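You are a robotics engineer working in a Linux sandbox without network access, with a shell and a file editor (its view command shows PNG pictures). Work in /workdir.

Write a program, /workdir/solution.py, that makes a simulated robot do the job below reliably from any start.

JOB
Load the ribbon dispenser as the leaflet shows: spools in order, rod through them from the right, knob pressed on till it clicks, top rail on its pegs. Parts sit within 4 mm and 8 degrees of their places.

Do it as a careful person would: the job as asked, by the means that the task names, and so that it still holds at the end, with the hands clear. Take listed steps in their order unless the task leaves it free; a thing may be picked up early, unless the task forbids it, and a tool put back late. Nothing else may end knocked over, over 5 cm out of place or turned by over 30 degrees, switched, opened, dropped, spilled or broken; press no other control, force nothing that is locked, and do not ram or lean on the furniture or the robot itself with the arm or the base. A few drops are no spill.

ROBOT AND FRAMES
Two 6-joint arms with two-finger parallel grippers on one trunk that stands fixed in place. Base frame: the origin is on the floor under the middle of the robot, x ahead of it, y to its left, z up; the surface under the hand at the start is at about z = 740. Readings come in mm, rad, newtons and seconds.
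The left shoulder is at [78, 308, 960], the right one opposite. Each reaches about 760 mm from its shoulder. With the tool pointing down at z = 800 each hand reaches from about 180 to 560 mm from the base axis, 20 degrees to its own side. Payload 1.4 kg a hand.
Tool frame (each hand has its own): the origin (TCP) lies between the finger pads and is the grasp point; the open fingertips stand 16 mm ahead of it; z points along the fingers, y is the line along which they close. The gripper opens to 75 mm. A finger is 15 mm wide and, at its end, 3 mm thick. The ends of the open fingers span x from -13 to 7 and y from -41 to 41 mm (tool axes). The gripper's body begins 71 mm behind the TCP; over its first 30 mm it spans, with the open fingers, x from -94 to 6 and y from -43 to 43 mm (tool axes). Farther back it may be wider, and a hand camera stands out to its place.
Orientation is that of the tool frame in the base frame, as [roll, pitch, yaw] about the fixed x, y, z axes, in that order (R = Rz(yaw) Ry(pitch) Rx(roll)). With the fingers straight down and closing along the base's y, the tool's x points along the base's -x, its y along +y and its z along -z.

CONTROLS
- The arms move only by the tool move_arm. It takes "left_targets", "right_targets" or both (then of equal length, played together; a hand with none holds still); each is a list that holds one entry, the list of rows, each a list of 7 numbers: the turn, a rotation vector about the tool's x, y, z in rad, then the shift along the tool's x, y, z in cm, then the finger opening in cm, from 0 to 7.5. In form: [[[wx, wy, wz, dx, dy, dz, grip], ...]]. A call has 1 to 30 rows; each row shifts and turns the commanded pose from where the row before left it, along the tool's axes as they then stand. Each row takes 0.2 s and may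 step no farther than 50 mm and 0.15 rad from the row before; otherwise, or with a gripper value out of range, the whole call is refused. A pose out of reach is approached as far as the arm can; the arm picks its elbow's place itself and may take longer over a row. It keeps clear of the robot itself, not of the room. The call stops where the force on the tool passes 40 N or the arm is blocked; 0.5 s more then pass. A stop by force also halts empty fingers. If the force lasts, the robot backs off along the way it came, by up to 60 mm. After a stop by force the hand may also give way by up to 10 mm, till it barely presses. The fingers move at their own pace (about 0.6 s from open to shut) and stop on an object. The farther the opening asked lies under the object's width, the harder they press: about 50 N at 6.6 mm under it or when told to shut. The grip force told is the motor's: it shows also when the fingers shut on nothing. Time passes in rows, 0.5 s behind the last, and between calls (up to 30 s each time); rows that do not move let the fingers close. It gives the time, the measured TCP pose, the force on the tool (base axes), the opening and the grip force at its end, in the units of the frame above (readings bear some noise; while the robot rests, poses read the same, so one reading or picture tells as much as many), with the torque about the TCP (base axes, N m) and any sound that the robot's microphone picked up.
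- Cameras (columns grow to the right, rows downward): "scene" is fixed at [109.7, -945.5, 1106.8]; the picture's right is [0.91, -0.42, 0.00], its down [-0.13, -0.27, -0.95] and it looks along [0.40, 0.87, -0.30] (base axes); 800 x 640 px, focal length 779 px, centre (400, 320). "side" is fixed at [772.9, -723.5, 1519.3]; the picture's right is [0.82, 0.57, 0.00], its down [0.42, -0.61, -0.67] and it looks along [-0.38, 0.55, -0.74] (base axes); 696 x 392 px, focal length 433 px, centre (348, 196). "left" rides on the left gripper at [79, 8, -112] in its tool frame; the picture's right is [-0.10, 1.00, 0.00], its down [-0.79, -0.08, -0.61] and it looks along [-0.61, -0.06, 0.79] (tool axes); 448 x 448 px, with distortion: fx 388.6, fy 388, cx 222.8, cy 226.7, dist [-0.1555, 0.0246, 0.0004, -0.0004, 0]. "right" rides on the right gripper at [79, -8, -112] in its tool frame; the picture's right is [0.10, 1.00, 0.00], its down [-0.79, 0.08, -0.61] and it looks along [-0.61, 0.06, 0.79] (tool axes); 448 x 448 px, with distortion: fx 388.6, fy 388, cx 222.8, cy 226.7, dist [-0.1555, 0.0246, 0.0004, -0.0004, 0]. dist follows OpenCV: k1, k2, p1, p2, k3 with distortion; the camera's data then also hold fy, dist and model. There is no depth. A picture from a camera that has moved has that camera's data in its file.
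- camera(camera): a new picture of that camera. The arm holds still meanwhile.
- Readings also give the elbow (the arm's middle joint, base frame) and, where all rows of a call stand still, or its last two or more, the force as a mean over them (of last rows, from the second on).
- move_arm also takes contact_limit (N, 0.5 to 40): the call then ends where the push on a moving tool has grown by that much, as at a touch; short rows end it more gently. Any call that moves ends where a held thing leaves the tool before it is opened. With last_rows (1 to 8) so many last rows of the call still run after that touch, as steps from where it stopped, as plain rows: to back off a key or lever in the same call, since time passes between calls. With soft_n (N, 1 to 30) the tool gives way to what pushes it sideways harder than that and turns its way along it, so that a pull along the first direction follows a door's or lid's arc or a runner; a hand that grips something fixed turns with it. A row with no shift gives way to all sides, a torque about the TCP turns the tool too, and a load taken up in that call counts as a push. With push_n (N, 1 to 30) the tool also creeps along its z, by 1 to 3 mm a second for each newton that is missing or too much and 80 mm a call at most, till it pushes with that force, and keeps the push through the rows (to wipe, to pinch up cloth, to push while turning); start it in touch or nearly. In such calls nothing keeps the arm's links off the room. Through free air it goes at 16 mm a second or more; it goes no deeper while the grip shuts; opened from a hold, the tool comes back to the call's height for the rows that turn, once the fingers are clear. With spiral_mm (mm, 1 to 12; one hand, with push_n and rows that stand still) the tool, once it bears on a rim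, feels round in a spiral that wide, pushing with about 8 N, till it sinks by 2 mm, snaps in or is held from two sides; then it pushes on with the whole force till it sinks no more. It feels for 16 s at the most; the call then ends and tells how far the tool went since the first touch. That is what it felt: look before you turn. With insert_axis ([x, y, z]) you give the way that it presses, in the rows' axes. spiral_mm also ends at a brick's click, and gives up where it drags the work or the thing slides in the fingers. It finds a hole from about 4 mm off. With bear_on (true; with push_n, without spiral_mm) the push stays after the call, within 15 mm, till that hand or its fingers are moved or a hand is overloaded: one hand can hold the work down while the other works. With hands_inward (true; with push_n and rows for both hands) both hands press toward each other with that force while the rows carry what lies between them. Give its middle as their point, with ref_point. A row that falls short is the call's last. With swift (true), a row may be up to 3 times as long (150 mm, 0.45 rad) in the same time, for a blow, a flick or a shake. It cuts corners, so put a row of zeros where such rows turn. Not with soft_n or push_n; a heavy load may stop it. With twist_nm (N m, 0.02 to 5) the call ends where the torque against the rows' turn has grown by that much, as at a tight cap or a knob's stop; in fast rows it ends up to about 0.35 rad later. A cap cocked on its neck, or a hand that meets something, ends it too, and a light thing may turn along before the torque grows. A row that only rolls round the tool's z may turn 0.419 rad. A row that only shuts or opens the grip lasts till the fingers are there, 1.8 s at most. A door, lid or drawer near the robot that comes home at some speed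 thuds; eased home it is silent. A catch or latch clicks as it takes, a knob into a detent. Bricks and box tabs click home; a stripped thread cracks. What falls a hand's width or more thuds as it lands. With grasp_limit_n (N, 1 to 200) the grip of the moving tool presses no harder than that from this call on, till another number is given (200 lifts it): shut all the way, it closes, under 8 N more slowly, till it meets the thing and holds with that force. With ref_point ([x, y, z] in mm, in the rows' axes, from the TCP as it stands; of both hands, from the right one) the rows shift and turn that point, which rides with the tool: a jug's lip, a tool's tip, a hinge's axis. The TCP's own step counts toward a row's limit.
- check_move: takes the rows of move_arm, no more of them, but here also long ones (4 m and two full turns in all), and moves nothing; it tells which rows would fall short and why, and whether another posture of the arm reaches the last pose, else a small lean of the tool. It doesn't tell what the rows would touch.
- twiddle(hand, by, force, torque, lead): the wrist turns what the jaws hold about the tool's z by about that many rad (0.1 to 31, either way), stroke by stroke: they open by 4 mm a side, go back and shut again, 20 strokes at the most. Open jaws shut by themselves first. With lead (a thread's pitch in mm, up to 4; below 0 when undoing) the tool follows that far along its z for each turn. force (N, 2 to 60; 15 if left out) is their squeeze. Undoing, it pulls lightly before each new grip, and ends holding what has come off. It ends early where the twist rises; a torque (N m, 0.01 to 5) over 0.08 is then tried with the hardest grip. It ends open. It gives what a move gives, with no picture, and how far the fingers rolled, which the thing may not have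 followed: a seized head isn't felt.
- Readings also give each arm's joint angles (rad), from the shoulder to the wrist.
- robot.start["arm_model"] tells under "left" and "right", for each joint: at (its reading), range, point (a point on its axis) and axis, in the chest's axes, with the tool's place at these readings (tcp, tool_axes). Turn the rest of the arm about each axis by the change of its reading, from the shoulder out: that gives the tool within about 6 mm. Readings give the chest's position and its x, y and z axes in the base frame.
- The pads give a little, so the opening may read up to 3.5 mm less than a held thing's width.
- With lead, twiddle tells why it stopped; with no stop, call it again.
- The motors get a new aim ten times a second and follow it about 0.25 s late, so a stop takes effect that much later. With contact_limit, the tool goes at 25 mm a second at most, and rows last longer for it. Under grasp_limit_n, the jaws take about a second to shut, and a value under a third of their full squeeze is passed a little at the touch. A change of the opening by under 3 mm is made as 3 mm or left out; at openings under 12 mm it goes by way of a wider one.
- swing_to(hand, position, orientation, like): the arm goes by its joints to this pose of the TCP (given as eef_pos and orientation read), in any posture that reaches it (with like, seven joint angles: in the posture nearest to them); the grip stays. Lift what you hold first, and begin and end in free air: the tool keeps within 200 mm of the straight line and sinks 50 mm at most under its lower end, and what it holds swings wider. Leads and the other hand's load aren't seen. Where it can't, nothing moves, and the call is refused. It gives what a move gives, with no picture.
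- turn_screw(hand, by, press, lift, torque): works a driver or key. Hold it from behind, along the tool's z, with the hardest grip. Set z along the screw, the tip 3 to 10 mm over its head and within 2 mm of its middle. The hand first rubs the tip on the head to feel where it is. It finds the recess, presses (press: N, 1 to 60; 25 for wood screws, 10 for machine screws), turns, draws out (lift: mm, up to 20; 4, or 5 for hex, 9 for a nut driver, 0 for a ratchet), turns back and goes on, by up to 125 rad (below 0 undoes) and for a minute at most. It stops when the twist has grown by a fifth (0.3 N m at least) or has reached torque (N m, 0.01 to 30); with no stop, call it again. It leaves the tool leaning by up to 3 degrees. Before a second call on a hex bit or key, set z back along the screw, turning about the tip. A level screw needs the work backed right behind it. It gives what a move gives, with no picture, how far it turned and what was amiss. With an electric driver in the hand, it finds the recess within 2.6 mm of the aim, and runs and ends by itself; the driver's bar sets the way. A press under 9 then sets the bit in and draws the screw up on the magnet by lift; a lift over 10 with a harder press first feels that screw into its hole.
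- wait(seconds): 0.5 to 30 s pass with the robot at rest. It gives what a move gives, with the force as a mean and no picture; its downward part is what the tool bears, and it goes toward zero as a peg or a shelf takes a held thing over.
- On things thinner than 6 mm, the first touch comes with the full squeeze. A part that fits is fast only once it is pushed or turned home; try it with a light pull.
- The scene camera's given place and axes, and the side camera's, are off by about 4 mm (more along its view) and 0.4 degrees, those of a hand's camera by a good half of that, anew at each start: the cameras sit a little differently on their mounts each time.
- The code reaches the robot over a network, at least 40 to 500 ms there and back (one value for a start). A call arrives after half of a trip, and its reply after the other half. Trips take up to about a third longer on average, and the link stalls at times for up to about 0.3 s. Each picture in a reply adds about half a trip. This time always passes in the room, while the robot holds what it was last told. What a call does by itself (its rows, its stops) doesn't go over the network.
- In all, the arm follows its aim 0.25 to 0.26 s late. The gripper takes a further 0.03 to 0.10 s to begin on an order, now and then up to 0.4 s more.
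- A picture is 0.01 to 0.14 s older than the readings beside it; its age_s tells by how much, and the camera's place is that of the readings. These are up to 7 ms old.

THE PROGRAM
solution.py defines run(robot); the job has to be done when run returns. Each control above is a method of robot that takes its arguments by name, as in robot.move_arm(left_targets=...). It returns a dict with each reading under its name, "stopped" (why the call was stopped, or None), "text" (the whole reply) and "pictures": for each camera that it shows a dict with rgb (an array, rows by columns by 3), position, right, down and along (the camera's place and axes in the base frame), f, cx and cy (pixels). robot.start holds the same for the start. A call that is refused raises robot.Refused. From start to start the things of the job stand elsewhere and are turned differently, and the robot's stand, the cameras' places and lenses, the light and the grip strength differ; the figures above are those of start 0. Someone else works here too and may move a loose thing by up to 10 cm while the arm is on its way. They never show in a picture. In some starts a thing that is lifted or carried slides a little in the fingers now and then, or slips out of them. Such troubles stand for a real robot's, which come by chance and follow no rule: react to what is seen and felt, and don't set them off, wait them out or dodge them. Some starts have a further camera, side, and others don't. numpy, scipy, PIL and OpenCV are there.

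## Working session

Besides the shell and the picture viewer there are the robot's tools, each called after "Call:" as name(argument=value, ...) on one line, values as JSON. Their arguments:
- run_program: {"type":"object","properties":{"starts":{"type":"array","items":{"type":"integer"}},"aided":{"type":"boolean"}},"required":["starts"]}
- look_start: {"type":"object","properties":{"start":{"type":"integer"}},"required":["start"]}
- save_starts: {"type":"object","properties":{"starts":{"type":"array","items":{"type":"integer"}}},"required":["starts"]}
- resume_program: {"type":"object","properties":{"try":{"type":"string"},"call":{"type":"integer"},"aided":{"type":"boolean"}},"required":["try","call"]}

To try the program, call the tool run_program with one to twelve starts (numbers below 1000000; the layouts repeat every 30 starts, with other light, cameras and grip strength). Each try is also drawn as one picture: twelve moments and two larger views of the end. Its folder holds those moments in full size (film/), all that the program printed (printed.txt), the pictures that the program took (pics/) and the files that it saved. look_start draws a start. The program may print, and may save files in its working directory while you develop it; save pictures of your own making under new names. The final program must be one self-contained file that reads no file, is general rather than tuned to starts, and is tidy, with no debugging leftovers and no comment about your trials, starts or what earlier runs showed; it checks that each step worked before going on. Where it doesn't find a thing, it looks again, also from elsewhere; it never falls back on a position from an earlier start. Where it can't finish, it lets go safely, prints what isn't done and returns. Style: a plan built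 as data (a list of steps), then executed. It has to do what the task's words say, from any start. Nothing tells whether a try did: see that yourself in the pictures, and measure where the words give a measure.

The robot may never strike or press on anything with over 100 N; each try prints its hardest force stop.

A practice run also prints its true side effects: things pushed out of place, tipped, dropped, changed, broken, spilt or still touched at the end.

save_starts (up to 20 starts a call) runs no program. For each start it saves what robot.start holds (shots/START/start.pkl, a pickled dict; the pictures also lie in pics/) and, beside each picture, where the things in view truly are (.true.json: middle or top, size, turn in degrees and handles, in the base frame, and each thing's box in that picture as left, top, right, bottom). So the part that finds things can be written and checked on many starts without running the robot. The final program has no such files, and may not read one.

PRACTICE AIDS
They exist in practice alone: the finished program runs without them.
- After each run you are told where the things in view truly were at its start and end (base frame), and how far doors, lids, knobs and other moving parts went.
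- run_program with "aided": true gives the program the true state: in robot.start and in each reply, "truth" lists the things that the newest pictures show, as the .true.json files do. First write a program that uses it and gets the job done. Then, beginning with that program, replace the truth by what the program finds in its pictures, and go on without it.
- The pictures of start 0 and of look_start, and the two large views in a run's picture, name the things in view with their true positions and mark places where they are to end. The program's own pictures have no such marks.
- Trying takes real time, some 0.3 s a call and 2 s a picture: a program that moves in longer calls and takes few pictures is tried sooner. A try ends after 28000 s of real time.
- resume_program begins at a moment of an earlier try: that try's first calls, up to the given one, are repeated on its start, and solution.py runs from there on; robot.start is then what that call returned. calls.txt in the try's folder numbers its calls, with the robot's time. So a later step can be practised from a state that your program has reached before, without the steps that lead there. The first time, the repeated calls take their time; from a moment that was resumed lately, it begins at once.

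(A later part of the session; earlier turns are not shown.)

View /workdir/tmp/a.png

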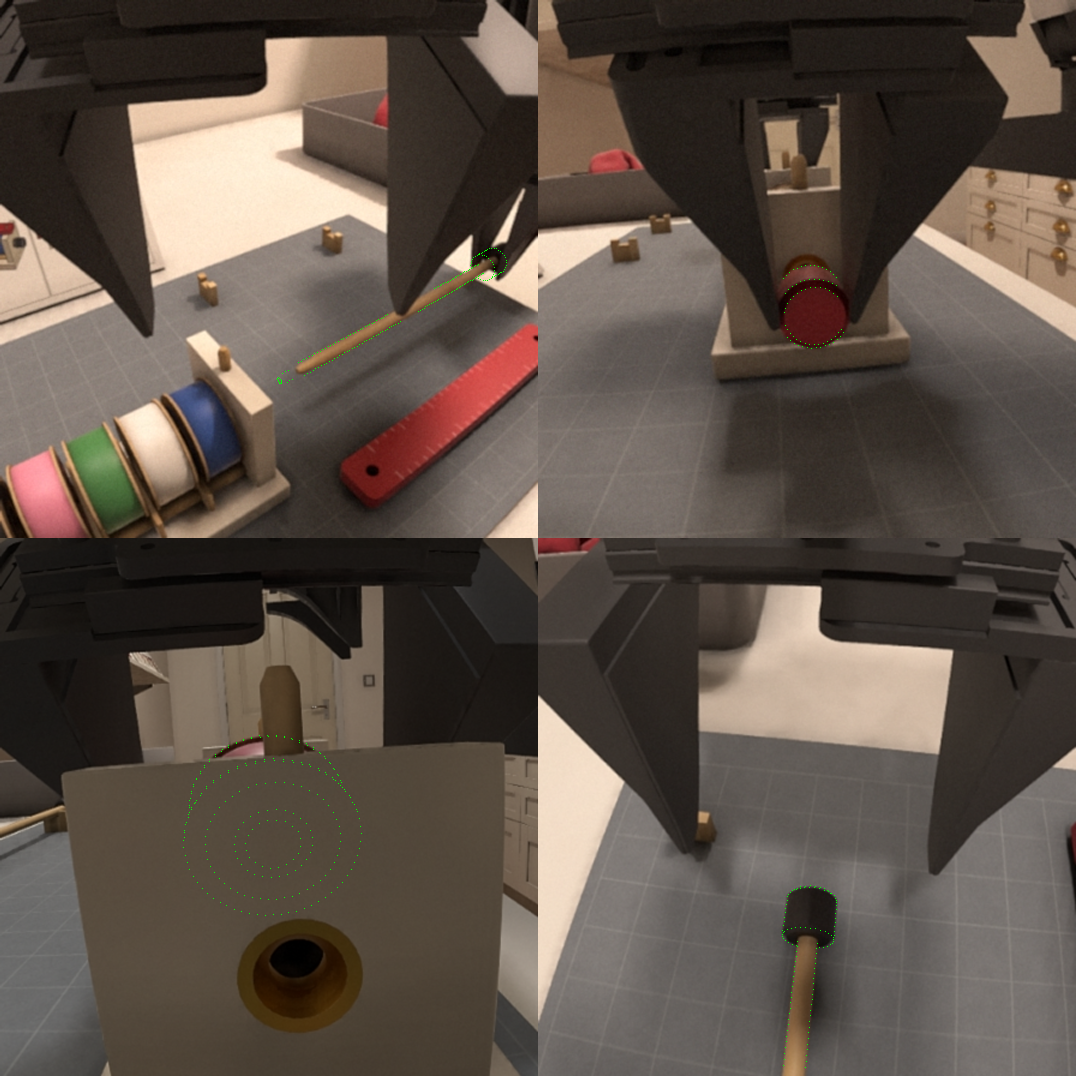

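```bash
cd /workdir; ls; wc -l src/*.py
```

```text
__pycache__
pics
runs
shots
solution.py
src
start0
tmp
tools
   211 src/a_geometry.py
   564 src/b_vision.py
   382 src/c_arm.py
   784 src/d_job.py
    67 src/e_plan.py
    41 src/exp_base.py
   102 src/z_debug.py
  2151 total
```

```bash
cd /workdir; cat src/d_job.py
```

```text
# -------------------------------------------------------------------------------------------- the bench

ORDER = ("red", "black", "pink", "green", "white", "blue")
SPOOLS = {colour: spool_model(colour) for colour in (*ORDER, "yellow")}
PARTS = (DISPENSER, ROD, RAIL, *SPOOLS.values(), KNOB)

# Where the parts belong in the dispenser: how far to the left of its middle, and how high.
SEATS = {**{SPOOLS[colour]: ((2.5 - slot) * SLOT_PITCH, AXIS_HEIGHT) for slot, colour in enumerate(ORDER)},
         ROD: (ROD_MIDDLE, AXIS_HEIGHT), KNOB: (ROD_MIDDLE + KNOB_ON_ROD, AXIS_HEIGHT), RAIL: (0, RAIL_HEIGHT)}

# For each slot: the side (1 is left) to which the spool's foot is tipped, how far from that side it comes down,
# by how many degrees it is tipped, and how far above its seat it is let go.
SPOOL_ENTRIES = ((1, 7, 5, 1), *[(1, 4, 6, 1)] * 4, (-1, 1.7, 3, 4))

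# Rounds of looks over the board: the spot for the left hand (the right one mirrors it) and the ways to look.
LOOKOUTS = (((-70, 320, (90, 0, -90)), (70, 300, (0,)), (50, 190, (90, 45)), (0, 45, (90,))),
            ((-100, 210, (45, 0)), (0, 340, (0, 45)), (100, 110, (45, 0)), (-90, 90, (90, 45))))


class Bench:
    """The two arms, the fixed camera and where the parts were last seen."""

    def __init__(self, robot):
        self.robot, self.arms = robot, []
        self.places, self.homes, self.fitted = {}, {}, set()

    def scene(self):
        view = View(self.robot.camera(camera="scene")["pictures"]["scene"])
        view.T = self.scene_pose
        view.mask_balls(np.vstack([arm.links() for arm in self.arms]), 55)
        view.balance()
        return view

    def others(self, *models):
        """All parts but these, as (shapes, pose) pairs."""
        places = {**self.places, **{arm.held: arm.T @ arm.in_hand for arm in self.arms if arm.held}}
        return [(other.shapes, T) for other, T in places.items() if other not in models]

    def obstacles(self, *models):
        """All parts but these, and the holders that they were laid out in."""
        return self.others(*models) + [(model.holder, flat_pose(*T[:2, 3], 0, yaw_of(T)))
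                                       for model, T in self.homes.items()]

    def riders(self):
        """The parts that the dispenser carries."""
        local = {model: apply(inverse(self.places[DISPENSER]), T[:3, 3]) for model, T in self.places.items()}
        return [model for model, (x, y, z) in local.items() if abs(x) < 35 and abs(y) < 210 and z > 32]

    def set_place(self, model, T):
        if model is DISPENSER and model in self.places:
            for part in self.riders():
                self.places[part] = T @ inverse(self.places[model]) @ self.places[part]
        self.places[model] = T

    def note(self, model, fit):
        """Keeps a sure fit as the part's place, the way round that it was; tells whether it was sure."""
        if fit.sure:
            axis = fit.T[:3, 1]
            if model.turn_span == np.pi and axis @ self.places.get(model, np.eye(4))[:3, 1] < 0:
                axis = -axis
            yaw, pitch = np.arctan2(-axis[0], axis[1]), pitch_of(axis)
            if abs(pitch) > 80 * DEG:
                yaw, pitch = 0, np.sign(pitch) * np.pi / 2
            self.set_place(model, flat_pose(*fit.T[:3, 3], yaw, pitch if abs(pitch) > DEG else 0))
        return fit.sure

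    def measure(self, model, views, place=None):
        """Fits the part near the place, by default its last one; where it can rest there, as resting."""
        T = self.places[model] if place is None else place
        out_of_holder = bool(model.holder) and distance(T, self.homes.get(model, T)) > 10
        rests = (*model.rests[out_of_holder:], *model.perches[:1])
        height, slope = min(rests, key=lambda rest: abs(rest[0] - T[2, 3]) + abs(rest[1] - 90 * abs(T[2, 1])))
        pitch = np.copysign(np.pi / 2, T[2, 1]) if slope == 90 else slope * DEG
        if abs(T[2, 3] - height) < 4.5 and abs(pitch_of(T[:3, 1]) - pitch) < 4 * DEG:
            fit = measure(model, views, flat_pose(*T[:2, 3], height, yaw_of(T), pitch), LEVEL, self.others(model))
        else:
            fit = measure(model, views, T, ASKEW, self.others(model))
        return replace(fit, as_expected=place is None and distance(T, fit.T, 50) < 3)

    def seek(self, model, views, middle=(0, 0), half=BOARD_HALF + 30):
        """Looks for the part at its last place, within half of middle and on the dispenser; tells if it is found."""
        last = self.measure(model, views) if model in self.places else Fit(np.eye(4), 0.0, 0)
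        if last.sure and last.support > 0.62:
            return self.note(model, last)
        fits = [find(model, views, model.rests, np.array(middle), half, self.others(model))]
        if DISPENSER in self.places and model in self.homes:
            fits.append(find(model, views, model.perches, self.places[DISPENSER][:2, 3], (70, 220), self.others(model)))
        fits = [self.measure(model, views, fit.T) for fit in fits if fit.sure]
        return self.note(model, max([last, *fits], key=lambda fit: fit.merit * fit.support * (1 + 0.3 * (fit is last))))

    def follow(self, model, views):
        """Measures the part at or near its last place; gives how far it lies from there."""
        before = self.places[model]
        if not self.seek(model, views, before[:2, 3], (110, 110)):
            raise Trouble(f"the {model.name} isn't where it was seen")
        return distance(before, self.places[model], 50)

    def survey(self):
        """Looks over the whole board with both hands and the fixed camera for all loose parts."""
        views, missing = [], [model for model in PARTS if model not in self.fitted]
        for lookouts in LOOKOUTS:
            for x, y, yaws in lookouts:
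                go_near({arm: sight(arm, (x, y * arm.side, 0), 300, -arm.side * np.array(yaws)) for arm in self.arms})
                views += [arm.look() for arm in self.arms]
            for index, arm in enumerate(self.arms):
                arm.count_cells(views[index::2])
            fixed = self.scene()
            missing = [model for model in missing if not self.seek(model, [*views, fixed])]
            self.homes = {**self.places, **self.homes}
            if not missing:
                return
        for model in missing:
            if model is not SPOOLS["yellow"]:
                raise Trouble(f"can't find the {model.name}")

    def park(self, *arms):
        """Takes the hands up and aside; on the left, where the wall is, no farther than the board reaches."""
        left_end = apply(self.board, BOARD_HALF[1] * Y)[1]
        spots = {arm: inverse(self.board) @ hand_pose((290, min(420 * arm.side, left_end), 930), 0) for arm in arms}
        go_near({arm: T for arm, T in spots.items() if distance(arm.T, T) > 30})

    def other(self, arm):
        return self.right if arm is self.left else self.left


# --------------------------------------------------------------------------------- taking and letting go

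@dataclass
class Grasp:
    """The hand's pose in a part's frame, the part's width there and the force that it takes.

    placing turns the part's frame into one that is the same to the part, but handier.
    """
    T: np.ndarray
    width: float
    force: float
    placing: np.ndarray = field(default_factory=pose)

    @property
    def opening(self):
        return min(self.width + 28 + 2 * abs(inverse(self.T)[1, 3]), OPEN)

    @property
    def hand(self):
        return self.placing @ self.T


def rolled(degrees):
    """A turn of a round part about its axis that leans the hand on it toward the robot."""
    return pose(R=turn(-Y * degrees * DEG))


def all_round(diameter, length, depth):
    """Grasps on a round part: across it at all slants, reaching so deep past its middle, and on its two ends."""
    across = [Grasp(hand_pose((0, 0, 0), yaw * DEG, tilt * DEG) @ pose((-0.4, 0, depth - 16)), diameter, 18)
              for tilt in (0, 25, -25, -45, 50) for yaw in (-90, 90)]
    return across + [Grasp(tip_pose((0, 0, -depth), yaw * DEG), length, 18) for yaw in (0, 180)]


SPOOL_GRASPS = [Grasp(tip_pose((0, y, z), -90 * DEG, tilt * DEG), 50, 30)
                for y, z, tilt in ((3, -12, 0), *[(-1.5, -12, 26)] * 4, (1, -6, 32))]
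ROD_GRASP = Grasp(tip_pose((0, -100.5, -8), -90 * DEG), 21.4, 60)
KNOB_GRASP = Grasp(tip_pose((0, 2, -2.3), -90 * DEG, 38 * DEG), 22, 12)
RAIL_GRASPS = [Grasp(tip_pose((0, 0, z), 90 * DEG), 28, 40) for z in (-7.5, -3)]
DISPENSER_GRASPS = [Grasp(flat_pose(0, 0, 0, yaw * DEG) @ tip_pose((-2, 0, z), 0, tilt * DEG), width, 30)
                    for yaw, z, width in ((0, 22, 57), (180, 22, 57), (90, 19, 60), (-90, 19, 60))
                    for tilt in (0, 15, 30)]
SPARE_GRASPS = {
    **{spool: all_round(50, 22, 6) for spool in SPOOLS.values()},
    KNOB: all_round(22, 20, 4),
    ROD: [Grasp(tip_pose((0, -99, -6), yaw * DEG, tilt * DEG), 21.4, 60) for tilt in (0, 25) for yaw in (-90, 90)],
    RAIL: [Grasp(tip_pose((0, y, z), 90 * DEG, tilt * DEG), 28, 60)
           for y in (0, -35, 35, -70, 70) for z, tilt in ((-3, 0), (-1, 25))],
}
# A rail that lies close to the robot's stand is swept toward a hand that leans away from there.
SPARE_GRASPS[RAIL] += [Grasp(pose(k * aside * X) @ rolled(-k * lean) @ tip_pose((0, 0, z), 90 * DEG), 28, 60)
                       for aside, lean, z in ((10, 10, -2), (17, 10, -2), (18, 15, 1)) for k in (1, -1)]


def placings(model, T):
    """The turns that are the same to the part at T, beginning with those that leave the hand upright."""
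    rolls = range(0, 360, 20) if abs(T[2, 1]) > 0.9 else (0, 8, 15, -8, 22, -15, 30)
    for roll in rolls if model.rolls else (0,):
        for flip in (0, np.pi) if model.two_way else (0,):
            yield rolled(roll) @ pose(R=turn(Z * flip))


def is_free(hand, opening, obstacles):
    """Whether a hand can come down to this pose clear of the board, the obstacles and what stands beyond the board."""
    points = apply(hand, hand_points(opening))
    beyond = (points[:, :2] * (1, -1) > BOARD_HALF + 45).any(1)
    return (hand[2, 2] < -0.6 and (points[:, 2] > np.where(beyond, 85, 0.2)).all()
            and not hidden(points, hand[:3, 3] + 5000 * Z, obstacles).any())


def hold_for(bench, arm, model, place, grasps):
    """The first of the grasps that the arm can use on the part at the place, with its placing; or None.

    A stretched arm is a poor guide to its hand, so a placing that leaves the elbow bent comes first.
    """
    obstacles = bench.obstacles(model)
    for grasp in grasps:
        free = [(placing, hand) for placing in placings(model, place)
                if is_free(hand := place @ placing @ grasp.T, grasp.opening, obstacles)]
        for bend in (EASY_BEND, 0.4, 0):
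            for placing, hand in free:
                if arm.reaches(hand, shifted(hand, 40 * Z), bend=bend):
                    return replace(grasp, placing=placing)
    return None


def hole_shows(view, face):
    """Whether the end of the knob that lies at the origin of the pose face has a dark hole in its middle."""
    ring = KNOB.shapes[0].ring(spread(0, 2 * np.pi, 0.4))
    middle, rim = (np.median(view.pick(view.rgb[..., 0], view.project(apply(face, radius * ring))[0]))
                   for radius in (1.5, 7))
    return middle < 0.7 * rim


def orient_knob(bench, view):
    """Turns the knob's place round where the picture shows that its hole is at the other end."""
    T = bench.places[KNOB]
    facing = unit(apply(inverse(T), view.eye))[1]
    if abs(facing) > 0.3 and hole_shows(view, T @ pose(np.sign(facing) * 10 * Y)) != (facing < 0):
        bench.places[KNOB] = flat_pose(*T[:3, 3], yaw_of(T) + np.pi * (abs(T[2, 1]) < 1), -pitch_of(T[:3, 1]))


def in_sight_of(bench, model):
    """What to measure for the part's place: the dispenser, once the part sits in it."""
    return DISPENSER if model in bench.fitted else model


def look_closely(bench, arm, model, grasps):
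    """Hovers over the part till its place is confirmed; gives the first grasp that can be used there, or None.

    The grasp is given for the part as it lies, rolled or turned round as needed.
    """
    for _ in range(4):
        before = bench.places[model]
        if not (grasp := hold_for(bench, arm, model, before, grasps)):
            return None
        hand = before @ grasp.hand
        arm.go(arm.above(hand @ pose(-40 * Z), hand[2, 3] + 65))
        bench.follow(in_sight_of(bench, model), [view := arm.look()])
        if model is KNOB:
            orient_knob(bench, view)
        if distance(before, bench.places[model], 50) < 6 and abs(gap(before, bench.places[model])[2]) < 2.5:
            return grasp
    raise Trouble(f"the {model.name} doesn't stay in one place")


def grip(bench, arm, model, grasp):
    """From above the part, goes down and grips it."""
    arm.grip, seen = grasp.opening, in_sight_of(bench, model)
    arm.move(shifted(bench.places[model] @ grasp.hand, 10 * Z))
    for _ in range(3):
        arm.settle(bench.places[model] @ grasp.hand)
        if arm.sees_its_tips() and not bench.note(seen, bench.measure(seen, [arm.look()])):
            raise Trouble(f"the {model.name} doesn't show between the fingers")
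        if distance(arm.T, bench.places[model] @ grasp.hand) < 3:
            break
    else:
        raise Trouble(f"the fingers don't get round the {model.name}")
    arm.in_hand = inverse(arm.T) @ bench.places[model] @ grasp.placing
    arm.in_hand[1, 3] = 0
    arm.set_grip(0, grasp_limit_n=grasp.force)
    if not grasp.width - 5 < arm.opening < grasp.width + 2:
        raise Trouble(f"the fingers closed to {arm.opening:.0f} mm on the {model.name}, not to {grasp.width:.0f}")
    arm.held, arm.grasp = model, grasp


def still_held(arm):
    return arm.held is not None and arm.opening > arm.grasp.width - 6


def check_hold(bench, arm, views):
    """Measures anew how the held part sits in the hand, where it may have slid or swung."""
    if not still_held(arm):
        raise Trouble(f"the {arm.held.name} has left the fingers")
    best = Fit(np.eye(4), 0.0, 0, -1.0)
    for drop, swing in ((0, 0), (2, 0), (6, 0), (11, 0), *((3, k * angle) for angle in (9, 20, 35) for k in (1, -1))):
        guess = shifted(arm.T @ pose(R=turn(Y * swing * DEG)) @ arm.in_hand, -drop * Z)
        fit = measure(arm.held, views, guess, [3, 0.5, 3, 0.02, 0.06, 0.02], bench.others(arm.held),
                      axes=arm.T[:3, :3], reach=16 if drop else 8)
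        if fit.sure and fit.support > max(1.2 * best.support, 0.62 * bool(swing)):
            best = fit
        if best.support > 0.66:
            break
    if not best.sure:
        raise Trouble(f"the {arm.held.name} doesn't show in the hand")
    arm.in_hand = inverse(arm.T) @ best.T


def let_go(bench, arm, away=45 * Z):
    """Opens the fingers, no wider than needed, and draws the hand away."""
    if arm.held in bench.fitted:
        bench.places[arm.held] = seat(bench, *SEATS[arm.held])
    elif arm.held:
< truncated lines 301-437 >
...   and all(within(left, T @ rolled(8), SPOOL_GRASPS[slot]) for slot in (4, 5, 0) for T in slot_range(slot))
            and within(left, pose((0, 110, AXIS_HEIGHT)), KNOB_GRASP)
            and all(within(right, pose(z * Z), RAIL_GRASPS[0]) for z in (RAIL_HEIGHT, 105)))


def work_place(bench):
    """The handiest place for the dispenser; turned a little to the left where the right wrist needs that."""
    handy = apply(inverse(bench.board), (370, -90, BOARD_TOP))
    spots = sorted(np.mgrid[-100:41:15, -45:76:15].reshape(2, -1).T, key=lambda spot: norm(spot - handy[:2]))
    for spare, yaw in ((7, 0), (7, 8), (3, 0), (3, 8), (0, 0), (0, 8)):
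        for spot in spots:
            if workable(bench, T := flat_pose(*spot, 0, yaw * DEG), spare):
                return T
    raise Trouble("there is no place for the dispenser that both hands reach")


def label_shows(view, D):
    """Whether the side of the dispenser that faces the camera has the red lettering in its middle."""
    spots = np.mgrid[40:41, -55:56, 3:11].reshape(3, -1).T * (np.sign(apply(inverse(D), view.eye)[0]), 1, 1)
    uv, ok = view.project(apply(D, spots))
    if ok.mean() < 0.8:
        raise Trouble("the dispenser's side is out of view")
    redness, aside = np.log(view.pick(view.rgb, uv) + 10) @ REDNESS[:, 0], np.abs(spots[:, 1])
    return redness[ok & (aside < 17)].mean() - np.median(redness[ok & (aside > 22)]) > 0.07


def look_at_dispenser(bench):
    """Measures the dispenser from one of its long sides and, while it is empty, finds out which is its front."""
    arm = bench.right
    for _ in range(3):
        D = bench.places[DISPENSER]
        yaw = wrapped(yaw_of(D) - 0.4, np.pi) + 0.4
        go_near({arm: sight(arm, apply(D, 15 * Z), 260, (yaw / DEG, wrapped(yaw + np.pi) / DEG))})
        if bench.follow(DISPENSER, [view := arm.look()]) < 15:
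            D = bench.places[DISPENSER]
            if not bench.riders() and label_shows(view, D) != (apply(inverse(D), view.eye)[0] < 0):
                bench.set_place(DISPENSER, D @ flat_pose(0, 0, 0, np.pi))
            return bench.places[DISPENSER]
    raise Trouble("the dispenser doesn't stay in one place")


def carry_plan(bench, D, goal):
    """A hand, a grasp, and the dispenser's way to the goal or as far round toward it as the wrist turns."""
    clutter, plans = cKDTree(points_on(bench.obstacles(DISPENSER, *bench.riders()))[:, :2]), []
    middles = sorted(np.mgrid[-60:61:20, -40:61:20].reshape(2, -1).T,
                     key=lambda spot: norm(spot - goal[:2, 3]) - 8 * min(clutter.query(spot)[0], 130))
    for arm in (bench.right, bench.left):
        grasps = [grasp for grasp in DISPENSER_GRASPS if hold_for(bench, arm, DISPENSER, D, [grasp])]
        for grasp, middle, sense in ((g, m, s) for g in grasps for m in middles[:2] for s in (1, -1)):
            whole, way = sense * (sense * (yaw_of(goal) - yaw_of(D)) % (2 * np.pi)), [D]
            for yaw in yaw_of(D) + np.linspace(0, whole, int(abs(whole) / 0.25) + 2):
                if not arm.reaches(flat_pose(*middle, 16, yaw) @ grasp.T):
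                    break
                way.append(flat_pose(*middle, 0, yaw))
            else:
                way += [goal] * arm.reaches(goal @ grasp.T, goal @ pose(60 * Z) @ grasp.T)
            cost = 10 * abs(gap(way[-1], goal)[5]) + (way[-1] is not goal) + 0.01 * len(way)
            plans.append((cost + 15 * (grasp.width > 58) + 0.1 * grasp.T[2, 2], arm, grasp, way))
        if plans:
            return min(plans, key=lambda plan: plan[0])[1:]
    raise Trouble("the dispenser is out of reach")


def set_up_dispenser(bench):
    """Turns and moves the dispenser till its front faces the robot at a place where both hands can work."""
    for _ in range(5):
        bench.park(bench.left)
        D = look_at_dispenser(bench)
        if workable(bench, D) or distance(D, goal := work_place(bench), 100) < 5:
            return bench.park(bench.right)
        arm, grasp, way = carry_plan(bench, D, goal)
        bench.park(bench.other(arm))
        if look_closely(bench, arm, DISPENSER, [grasp]) and distance(D, bench.places[DISPENSER], 50) < 15:
            grip(bench, arm, DISPENSER, grasp)
            arm.move(shifted(arm.T, 18 * Z), step=8)
            arm.move(*(shifted(T, 18 * Z) @ grasp.T for T in way[1:]), step=30)
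            arm.move(way[-1] @ grasp.T, step=4)
            let_go(bench, arm)
    raise Trouble("the dispenser doesn't get to face the robot")


# ---------------------------------------------------------------------------------------- the loading

# Sideways and upward shifts, in mm, for further tries at a hole.
NUDGES = ((0, 0), (0, 1.5), (1.5, 0), (0, -1.5), (-1.5, 0))


def seat(bench, y, z=AXIS_HEIGHT):
    return bench.places[DISPENSER] @ pose((0, y, z))


def in_dispenser(bench, arm, y=0.0):
    """Where the point of the held part that lies so far along its axis is, in the dispenser's frame."""
    return apply(inverse(bench.places[DISPENSER]) @ arm.T @ arm.in_hand, y * Y)


def track_dispenser(bench, views, within=12):
    """Measures the dispenser anew, where the views hold enough of it."""
    if bench.measure(DISPENSER, views).points >= 50 and (moved := bench.follow(DISPENSER, views)) > within:
        raise Trouble(f"the dispenser has moved by {moved:.0f} mm")


def is_seated(bench, model, within=3.0):
    """Whether the part was last seen at its seat, to that many mm and to 5 degrees."""
    T, place = bench.places[model], seat(bench, *SEATS[model])
    straight = abs(T[:3, 1] @ place[:3, 1]) if model.two_way else T[:3, 1] @ place[:3, 1]
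    return distance(T, place) < within and straight > np.cos(5 * DEG)


def confirm(bench, model, views, within=3.3):
    """Checks in the views that the part sits at its seat."""
    place = seat(bench, *SEATS[model])
    freedom = {ROD: SEATED, RAIL: ASKEW}.get(model, np.maximum(SEATED, [0, 0, 0, 0, 0, 0.05]))
    fit = measure(model, views, place, freedom, bench.others(model), axes=place[:3, :3])
    if not (bench.note(model, fit) and is_seated(bench, model, within)):
        bench.fitted.discard(model)
        raise Trouble(f"the {model.name} doesn't sit in its place")
    bench.fitted.add(model)


def load_spool(bench, colour, slot):
    """Lowers the spool tipped, so that one flange dips into the slot first and leads it in along the divider."""
    arm, spool = bench.left, SPOOLS[colour]
    _, wide, _, drop = SPOOL_ENTRIES[slot]

    def hand(*place):
        return bench.places[DISPENSER] @ over_slot(slot, *place) @ lean @ inverse(arm.in_hand)

    if is_seated(bench, spool):
        return bench.fitted.add(spool)
    bench.park(bench.right)
    take(bench, arm, spool, [SPOOL_GRASPS[slot]])
    for lean in map(rolled, (0, 8, -8, 15)):
        range_of_hand = [bench.places[DISPENSER] @ T @ lean @ inverse(arm.in_hand) for T in slot_range(slot)]
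        if arm.reaches(*range_of_hand, bend=EASY_BEND):
            break
    arm.go(hand(-wide, 65))
    arm.way_out = arm.T
    for nudge in (0, 1.5, -1.5):
        check_hold(bench, arm, [view := arm.look()])
        track_dispenser(bench, [view])
        if not is_free(hand(0, drop + 2), arm.opening + 8, bench.others(spool)):
            raise Trouble(f"the {spool.name} has swung round in the fingers")
        arm.settle(hand(-wide, 63))
        arm.ease(hand(-wide, 30), step=5)
        arm.settle(hand(-1.5, 20, True))
        arm.ease(*(hand(aside + nudge, rise, True) for aside, rise in ((1.8, 16.5), (1.8, 11.5), (-2.2, 10), (-1, 6))),
                 step=1.2)
        if in_dispenser(bench, arm)[2] < AXIS_HEIGHT + 10:
            break
        arm.ease(hand(-wide, 22), hand(-wide, 65), step=6)
    else:
        raise Trouble(f"the {spool.name} stays on top of a divider")
    arm.ease(hand(0, drop), step=4)
    let_go(bench, arm, np.array([0, -2 if slot == 0 else 0, 45]))
    track_dispenser(bench, [view := arm.look()])
    confirm(bench, spool, [view], 4.5)


def watch(bench, y, reach, yaws):
    """Brings the left hand to where its camera sees the dispenser's axis at y."""
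    go_near({bench.left: sight(bench.left, seat(bench, y)[:3, 3], reach, yaws)})


def watch_left_end(bench):
    watch(bench, 95, 230, (-45, -60, -30, -90))


def prepare_knob(bench):
    """Sees to it that the left hand can take the knob while the right one is busy with the rod."""
    if not hold_for(bench, bench.left, KNOB, bench.places[KNOB], [KNOB_GRASP]):
        get_ready_to_grip(bench, bench.left, KNOB, [KNOB_GRASP])


def insert_rod(bench):
    """Pushes the rod home while the left hand's camera watches; the right hand keeps hold of its head."""
    arm, watcher = bench.right, bench.left

    def hand(tip, across=0.0, up=0.0):
        return seat(bench, tip - ROD_TIP) @ pose((across, 0, up)) @ inverse(arm.in_hand)

    def tip():
        return in_dispenser(bench, arm, ROD_TIP)

    bench.park(watcher)
    take(bench, arm, ROD, [ROD_GRASP])
    outside = -PLATE_OUTSIDE - 25
    if tip()[1] < -PLATE_OUTSIDE or norm(tip()[::2] - (0, AXIS_HEIGHT)) > 8:
        arm.go(arm.above(hand(outside), 110))
        watch(bench, -110, 270, (-30, -45, -15, -60))
        track_dispenser(bench, [watcher.look()])
        arm.move(hand(outside), step=15)
        for _ in range(3):
            arm.settle(hand(outside))
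            before, views = tip(), [arm.look(), watcher.look(), bench.scene()]
            check_hold(bench, arm, views)
            track_dispenser(bench, views[:2])
            if norm(tip() - before) < 10:
                break
        arm.settle(hand(outside + 19))
    arm.way_out = None if ROD in bench.fitted else hand(outside)
    watch_left_end(bench)
    for depth in [y for y in (-70, -20, 30, 68, 92) if y > tip()[1]] + [ROD_TIP + ROD_MIDDLE]:
        for nudge in NUDGES:
            arm.ease(hand(depth, *nudge), step=4)
            if tip()[1] < depth - 3:
                arm.ease(hand(depth + 9, *nudge), hand(depth, *nudge), step=2)
            track_dispenser(bench, [watcher.look()], 60)
            if tip()[1] > depth - 4:
                break
            arm.ease(hand(tip()[1] - 12), step=4)
            if depth < 50:
                check_hold(bench, arm, [arm.look(), watcher.look(), bench.scene()])
        else:
            raise Trouble("the rod doesn't go through")
    if not still_held(arm):
        raise Trouble("the rod has left the fingers")
    arm.way_out, bench.places[ROD] = None, seat(bench, *SEATS[ROD])
    bench.fitted.add(ROD)


def squeeze_together(bench):
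    """Presses the hands toward each other along the rod, ever harder, till a click is heard; tells if it was."""
    knob, last = seat(bench, *SEATS[KNOB]), 0
    bench.left.sounds = []
    for force in (6, 12, 18, 23, 27, 31, 0):
        clicked = any(word in sound for sound in bench.left.sounds for word in ("snap", "click"))
        force *= not clicked
        play({arm: arm.strained(knob[:3, 3], -arm.side * last * knob[:3, 1], -arm.side * force * knob[:3, 1],
                                3 * DEG * (arm is bench.left and force > 10)) for arm in bench.arms})
        if not force:
            return clicked
        last = force


def press_knob(bench):
    """The left hand presses the knob on the rod's tip while the right hand backs the rod's head."""
    arm, holder = bench.left, bench.right

    def hand(face, across=0.0, up=0.0):
        return seat(bench, face + 10) @ pose((across, 0, up)) @ inverse(arm.in_hand)

    if KNOB in bench.fitted:
        return
    if holder.held is not ROD:
        prepare_knob(bench)
        insert_rod(bench)
    take(bench, arm, KNOB, [KNOB_GRASP])
    arm.move(shifted(arm.T, 20 * Z), step=8)
    arm.set_grip(0, grasp_limit_n=60)
    arm.go(hand(135, up=40))
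    check_hold(bench, arm, [view := arm.look()])
    track_dispenser(bench, [view])
    arm.way_out = hand(125)
    arm.move(hand(125), step=10)
    for nudge in NUDGES:
        arm.settle(hand(115))
        check_hold(bench, arm, [view := arm.look()])
        track_dispenser(bench, [view])
        arm.settle(hand(112, *nudge))
        arm.ease(hand(95, *nudge), step=2)
        if in_dispenser(bench, holder, ROD_TIP)[1] - in_dispenser(bench, arm, -10)[1] > 6:
            break
    else:
        raise Trouble("the knob doesn't slip over the rod's tip")
    if not squeeze_together(bench):
        raise Trouble("the knob doesn't click")
    bench.fitted.add(KNOB)
    let_go(bench, arm, np.array([0, 20, 45]))
    let_go(bench, holder, np.array([0, -30, 55]))


def fit_rail(bench):
    arm = bench.right

    def hand(height, along=0.0, across=0.0):
        return seat(bench, along, height) @ pose(across * X) @ inverse(arm.in_hand)

    def ends():
        return np.array([in_dispenser(bench, arm, y) for y in (-PEG_PLACE, PEG_PLACE)])

    def look():
        views = [arm.look(), bench.scene()]
        check_hold(bench, arm, views)
        track_dispenser(bench, views[:1])

    if is_seated(bench, RAIL, 2):
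        return bench.fitted.add(RAIL)
    bench.park(bench.left)
    take(bench, arm, RAIL, RAIL_GRASPS)
    arm.go(hand(108))
    look()
    for nudge in NUDGES:
        arm.settle(hand(97))
        look()
        arm.settle(hand(94, *nudge), within=0.7)
        arm.ease(hand(84, *nudge), step=1.0)
        look()
        if ends()[:, 2].max() < 88.5:
            break
    else:
        raise Trouble("the rail stays on top of a peg")
    arm.ease(hand(RAIL_HEIGHT - 2), step=1.0)
    let_go(bench, arm)
    track_dispenser(bench, [view := arm.look()])
    confirm(bench, RAIL, [view, bench.scene()], 2.5)


def centre_rod(bench):
    """Pressing the knob on leaves the rod at the right end of its play; the shut fingers nudge it to its place."""
    arm, further = bench.right, 0.0

    def hand(middle):
        return seat(bench, middle) @ tip_pose((0, -ROD_TIP - 5.9, -5), -90 * DEG)

    def shortfall():
        track_dispenser(bench, [view := bench.left.look()])
        confirm(bench, KNOB, [view], 6)
        return -apply(inverse(seat(bench, *SEATS[KNOB])), bench.places[KNOB][:3, 3])[1]

    watch_left_end(bench)
    if shortfall() < 0.9:
        return
    arm.grip = 6.0
    arm.go(hand(-20), 95)
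    arm.settle(hand(-12))
    arm.look()
    for _ in range(4):
        arm.ease(hand(ROD_MIDDLE + further), step=1.0)
        if (short := shortfall()) < 0.9:
            arm.move(hand(-20), arm.above(hand(-30), 100), step=12)
            arm.grip = OPEN
            return
        further += min(short, 2.5)
    raise Trouble("the rod doesn't slide to its place")


def inspect(bench):
    """Looks at the loaded dispenser from both ends, and takes the hands away."""
    views = []
    for arm in bench.arms:
        bench.park(bench.other(arm))
        go_near({arm: sight(arm, seat(bench, 70 * arm.side)[:3, 3], 260, -arm.side * np.array([45, 60, 30, 90]))})
        views.append(arm.look())
    bench.park(*bench.arms)
    track_dispenser(bench, views, 200)
    for model in (KNOB, RAIL):
        confirm(bench, model, views)
```

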